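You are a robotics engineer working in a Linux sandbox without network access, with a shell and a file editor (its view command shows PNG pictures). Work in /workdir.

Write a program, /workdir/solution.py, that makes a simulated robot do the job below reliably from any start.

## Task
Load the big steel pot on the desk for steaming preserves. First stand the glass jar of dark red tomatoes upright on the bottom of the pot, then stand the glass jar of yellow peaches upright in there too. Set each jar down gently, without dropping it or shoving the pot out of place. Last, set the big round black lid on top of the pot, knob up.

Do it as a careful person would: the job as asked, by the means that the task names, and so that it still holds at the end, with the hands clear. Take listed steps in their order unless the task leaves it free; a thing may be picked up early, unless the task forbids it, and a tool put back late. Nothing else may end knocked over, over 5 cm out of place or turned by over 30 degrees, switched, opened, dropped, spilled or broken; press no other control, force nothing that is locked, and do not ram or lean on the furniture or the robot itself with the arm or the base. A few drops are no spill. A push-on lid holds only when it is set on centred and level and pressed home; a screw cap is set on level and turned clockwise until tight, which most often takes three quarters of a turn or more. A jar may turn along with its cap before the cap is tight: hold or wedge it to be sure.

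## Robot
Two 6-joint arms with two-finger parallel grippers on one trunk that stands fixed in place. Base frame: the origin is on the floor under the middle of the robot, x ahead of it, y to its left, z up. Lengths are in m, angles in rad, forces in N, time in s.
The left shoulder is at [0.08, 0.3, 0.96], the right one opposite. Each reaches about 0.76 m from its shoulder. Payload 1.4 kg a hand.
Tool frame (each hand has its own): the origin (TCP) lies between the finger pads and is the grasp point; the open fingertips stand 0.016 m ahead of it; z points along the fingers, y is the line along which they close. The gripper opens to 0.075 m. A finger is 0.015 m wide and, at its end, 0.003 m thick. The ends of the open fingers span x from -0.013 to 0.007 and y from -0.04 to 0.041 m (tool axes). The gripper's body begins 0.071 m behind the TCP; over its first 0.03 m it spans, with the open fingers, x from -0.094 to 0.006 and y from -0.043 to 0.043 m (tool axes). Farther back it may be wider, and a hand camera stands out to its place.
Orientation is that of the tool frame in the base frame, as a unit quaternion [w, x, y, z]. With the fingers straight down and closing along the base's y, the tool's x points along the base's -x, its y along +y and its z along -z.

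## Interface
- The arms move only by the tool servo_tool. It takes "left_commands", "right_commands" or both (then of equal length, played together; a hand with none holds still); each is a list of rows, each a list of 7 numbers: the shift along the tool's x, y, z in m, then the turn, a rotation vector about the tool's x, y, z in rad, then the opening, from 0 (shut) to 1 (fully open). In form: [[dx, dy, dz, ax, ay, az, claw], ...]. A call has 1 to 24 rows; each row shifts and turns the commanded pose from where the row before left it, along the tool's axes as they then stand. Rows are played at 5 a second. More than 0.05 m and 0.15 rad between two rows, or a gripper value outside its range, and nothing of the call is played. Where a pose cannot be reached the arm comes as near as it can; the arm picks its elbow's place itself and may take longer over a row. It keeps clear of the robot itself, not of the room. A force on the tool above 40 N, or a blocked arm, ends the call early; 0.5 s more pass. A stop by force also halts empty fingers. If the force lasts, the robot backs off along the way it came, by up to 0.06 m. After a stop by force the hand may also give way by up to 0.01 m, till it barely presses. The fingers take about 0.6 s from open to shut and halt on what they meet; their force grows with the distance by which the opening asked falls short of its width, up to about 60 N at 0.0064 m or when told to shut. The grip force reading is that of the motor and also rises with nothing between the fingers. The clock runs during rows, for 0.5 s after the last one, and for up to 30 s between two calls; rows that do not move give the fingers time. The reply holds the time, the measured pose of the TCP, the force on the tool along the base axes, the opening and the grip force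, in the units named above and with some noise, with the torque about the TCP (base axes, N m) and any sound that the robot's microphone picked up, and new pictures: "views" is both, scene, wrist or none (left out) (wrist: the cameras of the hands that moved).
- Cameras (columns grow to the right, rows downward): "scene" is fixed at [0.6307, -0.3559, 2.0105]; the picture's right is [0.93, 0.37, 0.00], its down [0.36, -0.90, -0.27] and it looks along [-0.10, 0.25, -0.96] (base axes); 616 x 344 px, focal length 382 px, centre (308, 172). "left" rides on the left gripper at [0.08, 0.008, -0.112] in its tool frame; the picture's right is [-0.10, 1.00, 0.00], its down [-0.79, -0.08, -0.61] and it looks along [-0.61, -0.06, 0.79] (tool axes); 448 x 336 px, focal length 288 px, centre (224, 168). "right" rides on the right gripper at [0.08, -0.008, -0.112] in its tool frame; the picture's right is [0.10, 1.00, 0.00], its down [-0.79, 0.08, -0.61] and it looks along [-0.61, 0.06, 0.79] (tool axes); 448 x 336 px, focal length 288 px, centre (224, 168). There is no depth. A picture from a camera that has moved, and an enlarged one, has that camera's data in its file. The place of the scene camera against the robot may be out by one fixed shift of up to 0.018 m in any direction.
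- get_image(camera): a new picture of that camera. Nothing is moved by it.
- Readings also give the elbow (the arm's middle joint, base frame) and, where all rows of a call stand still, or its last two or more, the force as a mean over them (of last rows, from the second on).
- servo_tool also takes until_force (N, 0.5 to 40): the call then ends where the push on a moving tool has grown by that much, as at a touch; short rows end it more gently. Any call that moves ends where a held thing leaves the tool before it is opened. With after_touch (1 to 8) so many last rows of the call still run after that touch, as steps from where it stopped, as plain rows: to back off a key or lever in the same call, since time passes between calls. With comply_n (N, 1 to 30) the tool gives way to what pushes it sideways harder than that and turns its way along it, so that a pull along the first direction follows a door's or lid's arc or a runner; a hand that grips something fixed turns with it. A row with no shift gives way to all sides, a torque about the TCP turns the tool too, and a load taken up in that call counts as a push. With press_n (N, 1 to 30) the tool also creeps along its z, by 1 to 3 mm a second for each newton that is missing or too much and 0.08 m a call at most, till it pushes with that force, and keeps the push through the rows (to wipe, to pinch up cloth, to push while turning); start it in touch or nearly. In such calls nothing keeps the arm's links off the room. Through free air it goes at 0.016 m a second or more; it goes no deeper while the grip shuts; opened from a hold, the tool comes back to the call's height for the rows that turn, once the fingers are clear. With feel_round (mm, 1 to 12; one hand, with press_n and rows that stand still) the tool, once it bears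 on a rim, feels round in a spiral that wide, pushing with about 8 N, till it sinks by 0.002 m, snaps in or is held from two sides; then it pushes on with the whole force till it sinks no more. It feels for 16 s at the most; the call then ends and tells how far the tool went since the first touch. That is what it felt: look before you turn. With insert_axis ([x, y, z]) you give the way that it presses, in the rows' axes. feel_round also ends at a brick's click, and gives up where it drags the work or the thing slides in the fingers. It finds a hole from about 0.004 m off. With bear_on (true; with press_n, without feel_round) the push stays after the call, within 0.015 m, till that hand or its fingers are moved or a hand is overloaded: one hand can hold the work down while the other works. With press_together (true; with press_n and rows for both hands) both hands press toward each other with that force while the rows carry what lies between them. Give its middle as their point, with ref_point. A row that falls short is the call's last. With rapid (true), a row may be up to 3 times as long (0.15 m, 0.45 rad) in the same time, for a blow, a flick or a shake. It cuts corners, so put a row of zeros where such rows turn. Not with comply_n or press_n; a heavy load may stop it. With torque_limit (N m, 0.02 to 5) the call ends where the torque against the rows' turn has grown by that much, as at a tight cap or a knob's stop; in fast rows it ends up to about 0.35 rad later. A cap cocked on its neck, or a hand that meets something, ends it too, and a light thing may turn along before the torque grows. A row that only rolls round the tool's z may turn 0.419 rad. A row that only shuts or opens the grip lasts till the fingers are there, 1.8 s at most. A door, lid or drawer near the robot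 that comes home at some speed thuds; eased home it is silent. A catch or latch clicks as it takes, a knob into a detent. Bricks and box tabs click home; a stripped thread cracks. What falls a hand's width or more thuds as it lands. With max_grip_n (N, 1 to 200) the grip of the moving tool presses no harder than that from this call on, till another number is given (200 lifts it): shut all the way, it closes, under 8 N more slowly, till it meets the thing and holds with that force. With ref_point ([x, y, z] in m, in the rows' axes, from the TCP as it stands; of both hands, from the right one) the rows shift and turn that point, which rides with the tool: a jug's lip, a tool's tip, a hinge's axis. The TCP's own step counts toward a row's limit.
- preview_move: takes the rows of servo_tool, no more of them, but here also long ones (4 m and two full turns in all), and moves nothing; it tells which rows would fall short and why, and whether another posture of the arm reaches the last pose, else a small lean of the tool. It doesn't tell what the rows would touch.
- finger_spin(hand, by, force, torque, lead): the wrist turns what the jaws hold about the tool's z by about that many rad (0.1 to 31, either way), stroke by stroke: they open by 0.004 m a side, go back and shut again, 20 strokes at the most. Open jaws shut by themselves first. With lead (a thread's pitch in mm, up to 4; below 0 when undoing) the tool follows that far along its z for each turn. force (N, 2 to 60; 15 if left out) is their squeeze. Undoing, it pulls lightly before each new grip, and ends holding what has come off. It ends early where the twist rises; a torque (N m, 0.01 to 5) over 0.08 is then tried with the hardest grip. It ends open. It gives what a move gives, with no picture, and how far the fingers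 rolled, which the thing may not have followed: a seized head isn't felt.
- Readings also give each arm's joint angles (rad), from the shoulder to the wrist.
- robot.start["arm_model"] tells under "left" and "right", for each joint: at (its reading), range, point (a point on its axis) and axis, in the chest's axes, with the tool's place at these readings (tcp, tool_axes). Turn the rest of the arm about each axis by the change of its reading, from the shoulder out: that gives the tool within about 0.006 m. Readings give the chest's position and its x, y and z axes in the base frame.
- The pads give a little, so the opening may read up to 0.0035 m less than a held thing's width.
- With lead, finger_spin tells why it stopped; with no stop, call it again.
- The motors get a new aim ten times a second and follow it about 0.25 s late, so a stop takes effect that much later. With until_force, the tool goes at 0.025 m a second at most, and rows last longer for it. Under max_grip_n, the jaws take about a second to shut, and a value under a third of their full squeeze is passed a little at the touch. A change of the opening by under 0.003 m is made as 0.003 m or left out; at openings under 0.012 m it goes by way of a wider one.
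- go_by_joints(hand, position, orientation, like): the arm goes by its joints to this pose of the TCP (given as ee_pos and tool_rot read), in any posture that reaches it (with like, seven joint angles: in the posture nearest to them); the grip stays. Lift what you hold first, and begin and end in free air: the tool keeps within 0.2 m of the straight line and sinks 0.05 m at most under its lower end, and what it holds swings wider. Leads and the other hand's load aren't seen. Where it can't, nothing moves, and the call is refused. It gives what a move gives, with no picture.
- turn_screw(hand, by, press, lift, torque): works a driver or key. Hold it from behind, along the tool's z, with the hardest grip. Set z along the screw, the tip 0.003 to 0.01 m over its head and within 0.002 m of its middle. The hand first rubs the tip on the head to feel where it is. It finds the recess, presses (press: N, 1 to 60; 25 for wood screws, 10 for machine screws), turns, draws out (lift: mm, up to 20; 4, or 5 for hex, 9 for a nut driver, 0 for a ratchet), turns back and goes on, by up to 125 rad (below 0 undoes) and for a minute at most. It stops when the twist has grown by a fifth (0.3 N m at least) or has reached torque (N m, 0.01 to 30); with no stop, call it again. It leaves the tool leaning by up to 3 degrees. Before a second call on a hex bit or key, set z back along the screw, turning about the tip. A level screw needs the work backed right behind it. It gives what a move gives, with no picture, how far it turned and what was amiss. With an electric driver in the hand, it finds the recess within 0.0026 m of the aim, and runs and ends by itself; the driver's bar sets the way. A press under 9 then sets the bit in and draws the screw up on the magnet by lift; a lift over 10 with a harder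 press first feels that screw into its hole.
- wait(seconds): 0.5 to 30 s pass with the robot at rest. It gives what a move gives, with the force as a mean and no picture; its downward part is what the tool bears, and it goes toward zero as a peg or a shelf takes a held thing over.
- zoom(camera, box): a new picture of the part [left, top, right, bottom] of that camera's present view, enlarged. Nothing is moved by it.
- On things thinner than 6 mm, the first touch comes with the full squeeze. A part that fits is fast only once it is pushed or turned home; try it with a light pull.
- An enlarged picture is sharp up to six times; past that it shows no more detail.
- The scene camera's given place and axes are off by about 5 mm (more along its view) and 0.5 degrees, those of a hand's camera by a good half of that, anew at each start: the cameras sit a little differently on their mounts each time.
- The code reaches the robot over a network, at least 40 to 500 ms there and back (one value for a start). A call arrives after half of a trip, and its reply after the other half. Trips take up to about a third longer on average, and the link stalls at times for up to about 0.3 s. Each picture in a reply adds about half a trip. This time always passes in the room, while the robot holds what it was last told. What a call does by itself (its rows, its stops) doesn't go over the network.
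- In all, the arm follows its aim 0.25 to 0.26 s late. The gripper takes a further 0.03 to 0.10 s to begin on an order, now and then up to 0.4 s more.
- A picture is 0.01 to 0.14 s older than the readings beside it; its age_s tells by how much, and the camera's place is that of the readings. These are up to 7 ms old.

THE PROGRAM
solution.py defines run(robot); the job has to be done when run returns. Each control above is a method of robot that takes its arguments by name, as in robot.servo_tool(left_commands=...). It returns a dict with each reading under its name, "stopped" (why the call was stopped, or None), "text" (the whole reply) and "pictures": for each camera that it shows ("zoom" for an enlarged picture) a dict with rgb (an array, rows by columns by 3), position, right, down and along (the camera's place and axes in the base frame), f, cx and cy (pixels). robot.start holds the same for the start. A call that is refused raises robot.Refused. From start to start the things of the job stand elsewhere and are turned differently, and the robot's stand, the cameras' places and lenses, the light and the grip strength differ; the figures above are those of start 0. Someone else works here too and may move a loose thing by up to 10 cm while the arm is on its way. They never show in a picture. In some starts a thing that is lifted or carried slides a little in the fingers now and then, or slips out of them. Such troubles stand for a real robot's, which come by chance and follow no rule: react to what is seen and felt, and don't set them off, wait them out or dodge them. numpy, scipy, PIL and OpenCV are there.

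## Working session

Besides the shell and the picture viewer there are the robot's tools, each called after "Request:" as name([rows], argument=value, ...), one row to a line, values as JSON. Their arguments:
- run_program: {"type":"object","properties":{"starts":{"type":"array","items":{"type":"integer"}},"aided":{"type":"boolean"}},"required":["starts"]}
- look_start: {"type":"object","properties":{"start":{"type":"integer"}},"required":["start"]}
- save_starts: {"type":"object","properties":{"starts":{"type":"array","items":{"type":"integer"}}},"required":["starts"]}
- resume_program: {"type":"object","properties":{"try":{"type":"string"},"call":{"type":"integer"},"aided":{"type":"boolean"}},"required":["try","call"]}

Start 0 reads:
time: 0.0
left_ee_pos: [0.397, 0.3026, 0.8855]
left_tool_rot: [0.002, 0.0, 1.0, 0.004]
left_wrist_force: [-0.1, -1.0, -0.2]
left_ft_torque: [0.02, 0.03, 0.01]
left_gripper_width: 0.0751
left_grip_force: 0.0
left_joint angles: [-0.003, 0.464, 0.0, 1.628, 1.045, 1.578, -0.003]
left_elbow: [0.198, 0.3012, 1.196]
right_ee_pos: [0.2835, -0.5757, 0.8882]
right_tool_rot: [0.002, 0.001, 1.0, -0.01]
right_wrist_force: [-0.3, 0.2, 0.7]
right_ft_torque: [-0.01, -0.01, -0.01]
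right_gripper_width: 0.0751
right_grip_force: 0.0
right_joint angles: [-0.796, 0.461, 0.0, 1.623, 1.042, 1.581, -0.794]
right_elbow: [0.1562, -0.3981, 1.1969]
chest position: [0.0001, 0.0002, 0.96]
chest axes: [[1.0, 0.0, 0.0], [0.0, 1.0, 0.0], [0.0, 0.0, 1.0]]
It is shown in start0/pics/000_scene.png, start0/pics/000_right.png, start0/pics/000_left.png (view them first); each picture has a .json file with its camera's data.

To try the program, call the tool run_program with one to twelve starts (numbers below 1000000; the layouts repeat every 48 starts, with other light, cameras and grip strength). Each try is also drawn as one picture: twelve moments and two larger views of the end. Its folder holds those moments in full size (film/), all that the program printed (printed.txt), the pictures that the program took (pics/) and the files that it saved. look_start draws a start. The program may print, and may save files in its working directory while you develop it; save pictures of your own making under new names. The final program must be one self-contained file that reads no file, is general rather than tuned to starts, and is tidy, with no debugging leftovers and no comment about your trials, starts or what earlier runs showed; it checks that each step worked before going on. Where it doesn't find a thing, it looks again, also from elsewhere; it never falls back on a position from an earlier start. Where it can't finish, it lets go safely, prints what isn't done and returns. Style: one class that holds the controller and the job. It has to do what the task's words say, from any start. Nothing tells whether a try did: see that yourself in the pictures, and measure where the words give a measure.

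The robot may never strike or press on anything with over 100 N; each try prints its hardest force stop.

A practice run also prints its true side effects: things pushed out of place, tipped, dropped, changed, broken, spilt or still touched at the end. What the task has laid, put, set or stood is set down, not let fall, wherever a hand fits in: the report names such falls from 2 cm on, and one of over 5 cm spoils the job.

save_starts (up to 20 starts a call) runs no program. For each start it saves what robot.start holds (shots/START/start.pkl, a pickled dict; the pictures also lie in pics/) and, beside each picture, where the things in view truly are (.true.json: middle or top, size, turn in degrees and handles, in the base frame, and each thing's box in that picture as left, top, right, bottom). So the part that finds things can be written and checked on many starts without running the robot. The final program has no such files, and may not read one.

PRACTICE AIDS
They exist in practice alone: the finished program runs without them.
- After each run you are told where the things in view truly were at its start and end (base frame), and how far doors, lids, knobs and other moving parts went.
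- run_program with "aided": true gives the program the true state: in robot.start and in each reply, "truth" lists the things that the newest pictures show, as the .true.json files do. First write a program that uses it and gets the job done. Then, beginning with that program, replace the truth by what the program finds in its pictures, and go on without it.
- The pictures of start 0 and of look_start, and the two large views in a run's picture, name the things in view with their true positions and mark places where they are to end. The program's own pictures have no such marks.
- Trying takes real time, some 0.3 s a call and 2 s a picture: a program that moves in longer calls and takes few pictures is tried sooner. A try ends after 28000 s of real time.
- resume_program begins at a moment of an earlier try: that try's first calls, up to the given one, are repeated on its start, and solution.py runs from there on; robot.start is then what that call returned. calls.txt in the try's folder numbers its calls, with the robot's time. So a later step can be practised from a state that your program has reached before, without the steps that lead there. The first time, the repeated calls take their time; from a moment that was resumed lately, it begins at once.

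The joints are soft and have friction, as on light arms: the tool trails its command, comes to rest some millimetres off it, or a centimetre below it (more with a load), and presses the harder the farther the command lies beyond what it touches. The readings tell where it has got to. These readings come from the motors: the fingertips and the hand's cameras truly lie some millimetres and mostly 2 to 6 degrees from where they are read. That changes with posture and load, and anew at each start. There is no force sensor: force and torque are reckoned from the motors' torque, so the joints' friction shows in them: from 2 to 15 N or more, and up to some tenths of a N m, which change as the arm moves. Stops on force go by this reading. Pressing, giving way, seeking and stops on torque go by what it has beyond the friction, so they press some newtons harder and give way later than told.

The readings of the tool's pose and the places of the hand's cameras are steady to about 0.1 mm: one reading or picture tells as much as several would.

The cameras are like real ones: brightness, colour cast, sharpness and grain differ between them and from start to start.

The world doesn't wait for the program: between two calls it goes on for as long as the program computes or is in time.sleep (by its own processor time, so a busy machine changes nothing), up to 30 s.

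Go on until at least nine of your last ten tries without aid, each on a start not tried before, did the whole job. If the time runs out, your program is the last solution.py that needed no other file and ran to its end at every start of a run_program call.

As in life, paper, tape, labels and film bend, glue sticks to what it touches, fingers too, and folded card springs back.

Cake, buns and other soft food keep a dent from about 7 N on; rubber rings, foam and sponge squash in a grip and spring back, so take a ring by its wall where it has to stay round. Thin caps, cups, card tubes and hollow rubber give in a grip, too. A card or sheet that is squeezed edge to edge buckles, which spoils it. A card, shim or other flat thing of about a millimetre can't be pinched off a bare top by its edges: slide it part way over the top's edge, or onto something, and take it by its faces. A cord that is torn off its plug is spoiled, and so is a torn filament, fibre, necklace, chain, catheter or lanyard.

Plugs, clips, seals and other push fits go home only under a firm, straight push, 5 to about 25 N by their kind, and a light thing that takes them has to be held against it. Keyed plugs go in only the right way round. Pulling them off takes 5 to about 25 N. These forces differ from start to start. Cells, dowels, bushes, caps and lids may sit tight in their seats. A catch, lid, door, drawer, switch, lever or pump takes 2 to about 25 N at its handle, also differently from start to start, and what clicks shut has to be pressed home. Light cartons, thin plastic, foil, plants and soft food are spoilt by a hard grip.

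```bash
cd /workdir; ls -laR . | head -50; cat start0/pics/*.json; nproc; free -g; python3 -V
```

```text
.:
total 16
drwxr-xr-x  4 agent agent 4096 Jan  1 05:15 .
drwxr-xr-x 22 root  root  4096 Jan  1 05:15 ..
drwxr-xr-x  2 agent agent 4096 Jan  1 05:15 pics
drwxr-xr-x  3 agent agent 4096 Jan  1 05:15 start0

./pics:
total 8
drwxr-xr-x 2 agent agent 4096 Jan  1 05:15 .
drwxr-xr-x 4 agent agent 4096 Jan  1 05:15 ..

./start0:
total 12
drwxr-xr-x 3 agent agent 4096 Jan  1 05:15 .
drwxr-xr-x 4 agent agent 4096 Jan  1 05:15 ..
drwxr-xr-x 2 agent agent 4096 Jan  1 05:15 pics

./start0/pics:
total 744
drwxr-xr-x 2 agent agent   4096 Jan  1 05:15 .
drwxr-xr-x 3 agent agent   4096 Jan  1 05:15 ..
-rw-r--r-- 1 agent agent    198 Jan  1  1970 000_left.json
-rw-r--r-- 1 agent agent 159272 Jan  1  1970 000_left.png
-rw-r--r-- 1 agent agent    199 Jan  1  1970 000_right.json
-rw-r--r-- 1 agent agent 218095 Jan  1  1970 000_right.png
-rw-r--r-- 1 agent agent    198 Jan  1  1970 000_scene.json
-rw-r--r-- 1 agent agent 357263 Jan  1  1970 000_scene.png
{"position": [0.3158, 0.3102, 0.9977], "right": [0.0983, 0.9951, 0.0077], "down": [0.7867, -0.0824, 0.6118], "along": [0.6095, -0.0541, -0.791], "f": 288.2, "cx": 224.0, "cy": 168.0, "age_s": 0.033}{"position": [0.2025, -0.5815, 1.0004], "right": [-0.0945, 0.9954, -0.0186], "down": [0.7862, 0.086, 0.6119], "along": [0.6106, 0.0432, -0.7907], "f": 288.2, "cx": 224.0, "cy": 168.0, "age_s": 0.024}{"position": [0.6307, -0.3559, 2.0105], "right": [0.9287, 0.3709, 0.0], "down": [0.3576, -0.8955, -0.2651], "along": [-0.0983, 0.2462, -0.9642], "f": 382.1, "cx": 308.0, "cy": 172.0, "age_s": 0.014}2
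               total        used        free      shared  buff/cache   available
Mem:               3           0           3           0           0           3
Swap:              0           0           0
Python 3.13.15
```

View /workdir/start0/pics/000_scene.png

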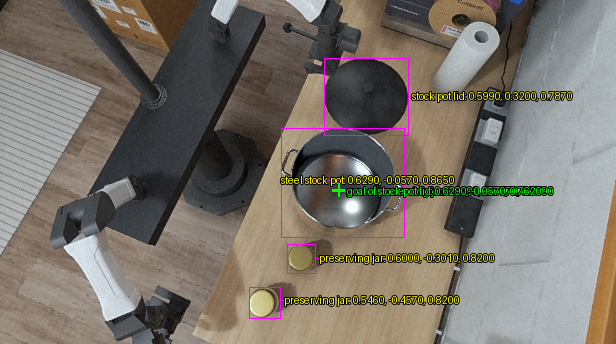

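View /workdir/start0/pics/000_left.png

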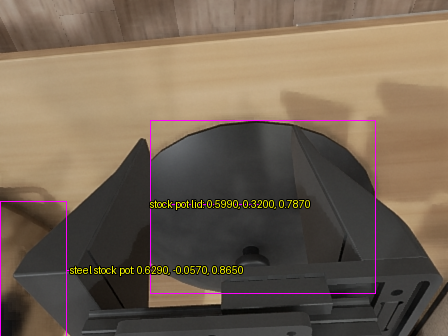

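View /workdir/start0/pics/000_right.png

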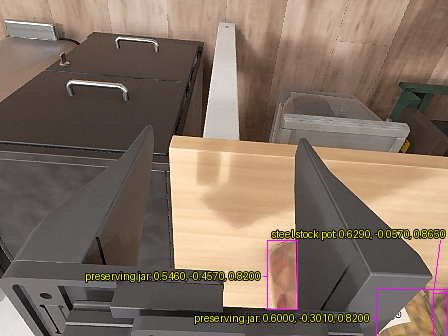

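Request:
save_starts(starts=[0,1,2,3,4,5,6,7,8,9,10,11,12,13,14,15,16,17,18,19])

```text
shots/0: start.pkl, pics/000_scene.true.json, pics/000_right.true.json, pics/000_left.true.json
shots/1: start.pkl, pics/000_scene.true.json, pics/000_right.true.json, pics/000_left.true.json
shots/2: start.pkl, pics/000_scene.true.json, pics/000_right.true.json, pics/000_left.true.json
shots/3: start.pkl, pics/000_scene.true.json, pics/000_right.true.json, pics/000_left.true.json
shots/4: start.pkl, pics/000_scene.true.json, pics/000_right.true.json, pics/000_left.true.json
shots/5: start.pkl, pics/000_scene.true.json, pics/000_right.true.json, pics/000_left.true.json
shots/6: start.pkl, pics/000_scene.true.json, pics/000_right.true.json, pics/000_left.true.json
shots/7: start.pkl, pics/000_scene.true.json, pics/000_right.true.json, pics/000_left.true.json
shots/8: start.pkl, pics/000_scene.true.json, pics/000_right.true.json, pics/000_left.true.json
shots/9: start.pkl, pics/000_scene.true.json, pics/000_right.true.json, pics/000_left.true.json
shots/10: start.pkl, pics/000_scene.true.json, pics/000_right.true.json, pics/000_left.true.json
shots/11: start.pkl, pics/000_scene.true.json, pics/000_right.true.json, pics/000_left.true.json
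shots/12: start.pkl, pics/000_scene.true.json, pics/000_right.true.json, pics/000_left.true.json
shots/13: start.pkl, pics/000_scene.true.json, pics/000_right.true.json, pics/000_left.true.json
shots/14: start.pkl, pics/000_scene.true.json, pics/000_right.true.json, pics/000_left.true.json
shots/15: start.pkl, pics/000_scene.true.json, pics/000_right.true.json, pics/000_left.true.json
shots/16: start.pkl, pics/000_scene.true.json, pics/000_right.true.json, pics/000_left.true.json
shots/17: start.pkl, pics/000_scene.true.json, pics/000_right.true.json, pics/000_left.true.json
shots/18: start.pkl, pics/000_scene.true.json, pics/000_right.true.json, pics/000_left.true.json
shots/19: start.pkl, pics/000_scene.true.json, pics/000_right.true.json, pics/000_left.true.json
```

```bash
cd /workdir; ls -R shots | head -40; cat shots/0/pics/*.true.json; python3 -c "
import pickle,pprint
d=pickle.load(open('shots/0/start.pkl','rb'))
for k,v in d.items():
    if k=='pictures':
        for c,p in v.items(): print(c,{a:(b if a!='rgb' else b.shape) for a,b in p.items()})
    else: print(k,':',pprint.pformat(v,width=160))
"; pip list 2>/dev/null
```

```text
shots:
0
1
10
11
12
13
14
15
16
17
18
19
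2
3
4
5
6
7
8
9

shots/0:
pics
start.pkl

shots/0/pics:
000_left.json
000_left.png
000_left.true.json
000_right.json
000_right.png
000_right.true.json
000_scene.json
000_scene.png
000_scene.true.json

shots/1:
pics
start.pkl
{"time_s": 0.0, "things": [{"name": "preserving jar", "centre": [0.546, -0.457, 0.82], "size": [0.082, 0.082, 0.13], "yaw": -123.0, "tilt": 0, "foot_top_z": [0.755, 0.885]}, {"name": "stock pot", "top": [0.629, -0.057, 0.759], "size": [0.205, 0.205], "yaw": 93.0}, {"name": "preserving jar", "centre": [0.6, -0.301, 0.82], "size": [0.082, 0.082, 0.13], "yaw": -18.0, "tilt": 0, "foot_top_z": [0.755, 0.885]}, {"name": "stock pot lid", "centre": [0.599, 0.32, 0.787], "size": [0.302, 0.302, 0.065], "yaw": -107.0, "tilt": 0, "foot_top_z": [0.755, 0.82], "handles": [[0.599, 0.32, 0.814]], "box": [150, 120, 375, 293]}, {"name": "steel stock pot", "centre": [0.629, -0.057, 0.865], "size": [0.292, 0.36, 0.22], "yaw": 93.0, "tilt": 0, "foot_top_z": [0.755, 0.975], "box": [0, 201, 66, 336]}]}{"time_s": 0.0, "things": [{"name": "preserving jar", "centre": [0.546, -0.457, 0.82], "size": [0.082, 0.082, 0.13], "yaw": -123.0, "tilt": 0, "foot_top_z": [0.755, 0.885], "box": [267, 240, 297, 309]}, {"name": "stock pot", "top": [0.629, -0.057, 0.759], "size": [0.205, 0.205], "yaw": 93.0}, {"name": "preserving jar", "centre": [0.6, -0.301, 0.82], "size": [0.082, 0.082, 0.13], "yaw": -18.0, "tilt": 0, "foot_top_z": [0.755, 0.885], "box": [376, 289, 447, 336]}, {"name": "stock pot lid", "centre": [0.599, 0.32, 0.787], "size": [0.302, 0.302, 0.065], "yaw": -107.0, "tilt": 0, "foot_top_z": [0.755, 0.82], "handles": [[0.599, 0.32, 0.814]]}, {"name": "steel stock pot", "centre": [0.629, -0.057, 0.865], "size": [0.292, 0.36, 0.22], "yaw": 93.0, "tilt": 0, "foot_top_z": [0.755, 0.975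], "box": [433, 293, 448, 336]}]}{"time_s": 0.0, "things": [{"name": "preserving jar", "centre": [0.546, -0.457, 0.82], "size": [0.082, 0.082, 0.13], "yaw": -123.0, "tilt": 0, "foot_top_z": [0.755, 0.885], "box": [249, 287, 280, 318]}, {"name": "stock pot", "top": [0.629, -0.057, 0.759], "size": [0.205, 0.205], "yaw": 93.0}, {"name": "preserving jar", "centre": [0.6, -0.301, 0.82], "size": [0.082, 0.082, 0.13], "yaw": -18.0, "tilt": 0, "foot_top_z": [0.755, 0.885], "box": [287, 244, 315, 273]}, {"name": "stock pot lid", "centre": [0.599, 0.32, 0.787], "size": [0.302, 0.302, 0.065], "yaw": -107.0, "tilt": 0, "foot_top_z": [0.755, 0.82], "handles": [[0.599, 0.32, 0.814]], "box": [324, 58, 408, 135]}, {"name": "steel stock pot", "centre": [0.629, -0.057, 0.865], "size": [0.292, 0.36, 0.22], "yaw": 93.0, "tilt": 0, "foot_top_z": [0.755, 0.975], "box": [281, 128, 404, 237]}]}stopped : None
text : ('time: 0.0\n'
 'left_ee_pos: [0.397, 0.3026, 0.8855]\n'
 'left_tool_rot: [0.002, 0.0, 1.0, 0.004]\n'
 'left_wrist_force: [-0.1, -1.0, -0.2]\n'
 'left_ft_torque: [0.02, 0.03, 0.01]\n'
 'left_gripper_width: 0.0751\n'
 'left_grip_force: 0.0\n'
 'left_joint angles: [-0.003, 0.464, 0.0, 1.628, 1.045, 1.578, -0.003]\n'
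 'left_elbow: [0.198, 0.3012, 1.196]\n'
 'right_ee_pos: [0.2835, -0.5757, 0.8882]\n'
 'right_tool_rot: [0.002, 0.001, 1.0, -0.01]\n'
 'right_wrist_force: [-0.3, 0.2, 0.7]\n'
 'right_ft_torque: [-0.01, -0.01, -0.01]\n'
 'right_gripper_width: 0.0751\n'
 'right_grip_force: 0.0\n'
 'right_joint angles: [-0.796, 0.461, 0.0, 1.623, 1.042, 1.581, -0.794]\n'
 'right_elbow: [0.1562, -0.3981, 1.1969]\n'
 'chest position: [0.0001, 0.0002, 0.96]\n'
 'chest axes: [[1.0, 0.0, 0.0], [0.0, 1.0, 0.0], [0.0, 0.0, 1.0]]')
time : 0.0
left_ee_pos : [0.397, 0.3026, 0.8855]
left_tool_rot : [0.002, 0.0, 1.0, 0.004]
left_wrist_force : [-0.1, -1.0, -0.2]
left_ft_torque : [0.02, 0.03, 0.01]
left_gripper_width : 0.0751
left_grip_force : 0.0
left_joint angles : [-0.003, 0.464, 0.0, 1.628, 1.045, 1.578, -0.003]
left_elbow : [0.198, 0.3012, 1.196]
right_ee_pos : [0.2835, -0.5757, 0.8882]
right_tool_rot : [0.002, 0.001, 1.0, -0.01]
right_wrist_force : [-0.3, 0.2, 0.7]
right_ft_torque : [-0.01, -0.01, -0.01]
right_gripper_width : 0.0751
right_grip_force : 0.0
right_joint angles : [-0.796, 0.461, 0.0, 1.623, 1.042, 1.581, -0.794]
right_elbow : [0.1562, -0.3981, 1.1969]
chest position : [0.0001, 0.0002, 0.96]
chest axes : [[1.0, 0.0, 0.0], [0.0, 1.0, 0.0], [0.0, 0.0, 1.0]]
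scene {'position': array([ 0.6307, -0.3559,  2.0105]), 'right': array([0.9287, 0.3709, 0.    ]), 'down': array([ 0.3576, -0.8955, -0.2651]), 'along': array([-0.0983,  0.2462, -0.9642]), 'f': 382.1, 'cx': 308.0, 'cy': 172.0, 'age_s': 0.014, 'rgb': (344, 616, 3)}
right {'position': array([ 0.2025, -0.5815,  1.0004]), 'right': array([-0.0945,  0.9954, -0.0186]), 'down': array([0.7862, 0.086 , 0.6119]), 'along': array([ 0.6106,  0.0432, -0.7907]), 'f': 288.2, 'cx': 224.0, 'cy': 168.0, 'age_s': 0.024, 'rgb': (336, 448, 3)}
left {'position': array([0.3158, 0.3102, 0.9977]), 'right': array([0.0983, 0.9951, 0.0077]), 'down': array([ 0.7867, -0.0824,  0.6118]), 'along': array([ 0.6095, -0.0541, -0.791 ]), 'f': 288.2, 'cx': 224.0, 'cy': 168.0, 'age_s': 0.033, 'rgb': (336, 448, 3)}
arm_model : {'left': {'at': [-0.00419, 0.46426, 0.0, 1.62874, 1.04598, 1.57778, -0.00401],
          'axis': [[0.0, 0.0, -1.0],
                   [-0.0041, 1.0, 0.0],
                   [0.0, 0.0, 0.0],
                   [-0.0041, 1.0, 0.0],
                   [-0.0041, 1.0, 0.0],
                   [1.0, 0.0041, 0.0027],
                   [-0.0026, -0.007, 1.0]],
          'point': [[0.06, 0.3, -0.0409],
                    [0.08, 0.3001, 0.0],
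                    [0.08, 0.3001, 0.0],
                    [0.1982, 0.3005, 0.2361],
                    [0.4405, 0.3015, 0.1659],
                    [0.4802, 0.3017, 0.092],
                    [0.4408, 0.3018, 0.0566]],
          'range': [[-2.58309, 3.01942], [-1.53589, 2.05949], [0.0, 0.0], [0.03491, 3.05433], [-1.53589, 1.53589], [0.03491, 3.10669], [-2.05949, 2.05949]],
          'slides': [False, False, False, False, False, False, False],
          'tcp': [0.3971, 0.3027, -0.0745],
          'tool_axes': [[-1.0, -0.0001, -0.0026], [-0.0001, 1.0, 0.007], [0.0026, 0.007, -1.0]]},
 'right': {'at': [-0.79622, 0.46024, 0.0, 1.62351, 1.04126, 1.58144, -0.79395],
           'axis': [[0.0, 0.0, 1.0],
                    [0.7147, 0.6994, 0.0],
                    [0.0, 0.0, 0.0],
                    [0.7147, 0.6994, 0.0],
                    [0.7147, 0.6994, 0.0],
                    [-0.6993, 0.7146, -0.0166],
                    [0.004, -0.0193, -0.9998]],
           'point': [[0.06, -0.3, -0.0409],
                     [0.074, -0.3143, 0.0],
                     [0.074, -0.3143, 0.0],
                     [0.156, -0.3981, 0.2365],
                     [0.3259, -0.5717, 0.1686],
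                     [0.3544, -0.6008, 0.0952],
                     [0.3269, -0.5733, 0.0593]],
           'range': [[-2.58309, 3.01942], [-1.53589, 2.05949], [0.0, 0.0], [0.03491, 3.05433], [-1.53589, 1.53589], [0.03491, 3.10669], [-2.05949, 2.05949]],
           'slides': [False, False, False, False, False, False, False],
           'tcp': [0.2834, -0.5757, -0.0719],
           'tool_axes': [[-1.0, 0.0024, -0.004], [0.0024, 0.9998, -0.0193], [0.004, -0.0193, -0.9998]]}}
```

Request:
save_starts(starts=[20,21,22,23,24,25,26,27,28,29,30,31,32,33,34,35,36,37,38,39])

```text
shots/20: start.pkl, pics/000_scene.true.json, pics/000_right.true.json, pics/000_left.true.json
shots/21: start.pkl, pics/000_scene.true.json, pics/000_right.true.json, pics/000_left.true.json
shots/22: start.pkl, pics/000_scene.true.json, pics/000_right.true.json, pics/000_left.true.json
shots/23: start.pkl, pics/000_scene.true.json, pics/000_right.true.json, pics/000_left.true.json
shots/24: start.pkl, pics/000_scene.true.json, pics/000_right.true.json, pics/000_left.true.json
shots/25: start.pkl, pics/000_scene.true.json, pics/000_right.true.json, pics/000_left.true.json
shots/26: start.pkl, pics/000_scene.true.json, pics/000_right.true.json, pics/000_left.true.json
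shots/27: start.pkl, pics/000_scene.true.json, pics/000_right.true.json, pics/000_left.true.json
shots/28: start.pkl, pics/000_scene.true.json, pics/000_right.true.json, pics/000_left.true.json
shots/29: start.pkl, pics/000_scene.true.json, pics/000_right.true.json, pics/000_left.true.json
shots/30: start.pkl, pics/000_scene.true.json, pics/000_right.true.json, pics/000_left.true.json
shots/31: start.pkl, pics/000_scene.true.json, pics/000_right.true.json, pics/000_left.true.json
shots/32: start.pkl, pics/000_scene.true.json, pics/000_right.true.json, pics/000_left.true.json
shots/33: start.pkl, pics/000_scene.true.json, pics/000_right.true.json, pics/000_left.true.json
shots/34: start.pkl, pics/000_scene.true.json, pics/000_right.true.json, pics/000_left.true.json
shots/35: start.pkl, pics/000_scene.true.json, pics/000_right.true.json, pics/000_left.true.json
shots/36: start.pkl, pics/000_scene.true.json, pics/000_right.true.json, pics/000_left.true.json
shots/37: start.pkl, pics/000_scene.true.json, pics/000_right.true.json, pics/000_left.true.json
shots/38: start.pkl, pics/000_scene.true.json, pics/000_right.true.json, pics/000_left.true.json
shots/39: start.pkl, pics/000_scene.true.json, pics/000_right.true.json, pics/000_left.true.json
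```

Request:
save_starts(starts=[40,41,42,43,44,45,46,47,48,49,50,51,52,53,54,55,56,57,58,59])

```text
shots/40: start.pkl, pics/000_scene.true.json, pics/000_right.true.json, pics/000_left.true.json
shots/41: start.pkl, pics/000_scene.true.json, pics/000_right.true.json, pics/000_left.true.json
shots/42: start.pkl, pics/000_scene.true.json, pics/000_right.true.json, pics/000_left.true.json
shots/43: start.pkl, pics/000_scene.true.json, pics/000_right.true.json, pics/000_left.true.json
shots/44: start.pkl, pics/000_scene.true.json, pics/000_right.true.json, pics/000_left.true.json
shots/45: start.pkl, pics/000_scene.true.json, pics/000_right.true.json, pics/000_left.true.json
shots/46: start.pkl, pics/000_scene.true.json, pics/000_right.true.json, pics/000_left.true.json
shots/47: start.pkl, pics/000_scene.true.json, pics/000_right.true.json, pics/000_left.true.json
shots/48: start.pkl, pics/000_scene.true.json, pics/000_right.true.json, pics/000_left.true.json
shots/49: start.pkl, pics/000_scene.true.json, pics/000_right.true.json, pics/000_left.true.json
shots/50: start.pkl, pics/000_scene.true.json, pics/000_right.true.json, pics/000_left.true.json
shots/51: start.pkl, pics/000_scene.true.json, pics/000_right.true.json, pics/000_left.true.json
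shots/52: start.pkl, pics/000_scene.true.json, pics/000_right.true.json, pics/000_left.true.json
shots/53: start.pkl, pics/000_scene.true.json, pics/000_right.true.json, pics/000_left.true.json
shots/54: start.pkl, pics/000_scene.true.json, pics/000_right.true.json, pics/000_left.true.json
shots/55: start.pkl, pics/000_scene.true.json, pics/000_right.true.json, pics/000_left.true.json
shots/56: start.pkl, pics/000_scene.true.json, pics/000_right.true.json, pics/000_left.true.json
shots/57: start.pkl, pics/000_scene.true.json, pics/000_right.true.json, pics/000_left.true.json
shots/58: start.pkl, pics/000_scene.true.json, pics/000_right.true.json, pics/000_left.true.json
shots/59: start.pkl, pics/000_scene.true.json, pics/000_right.true.json, pics/000_left.true.json
```

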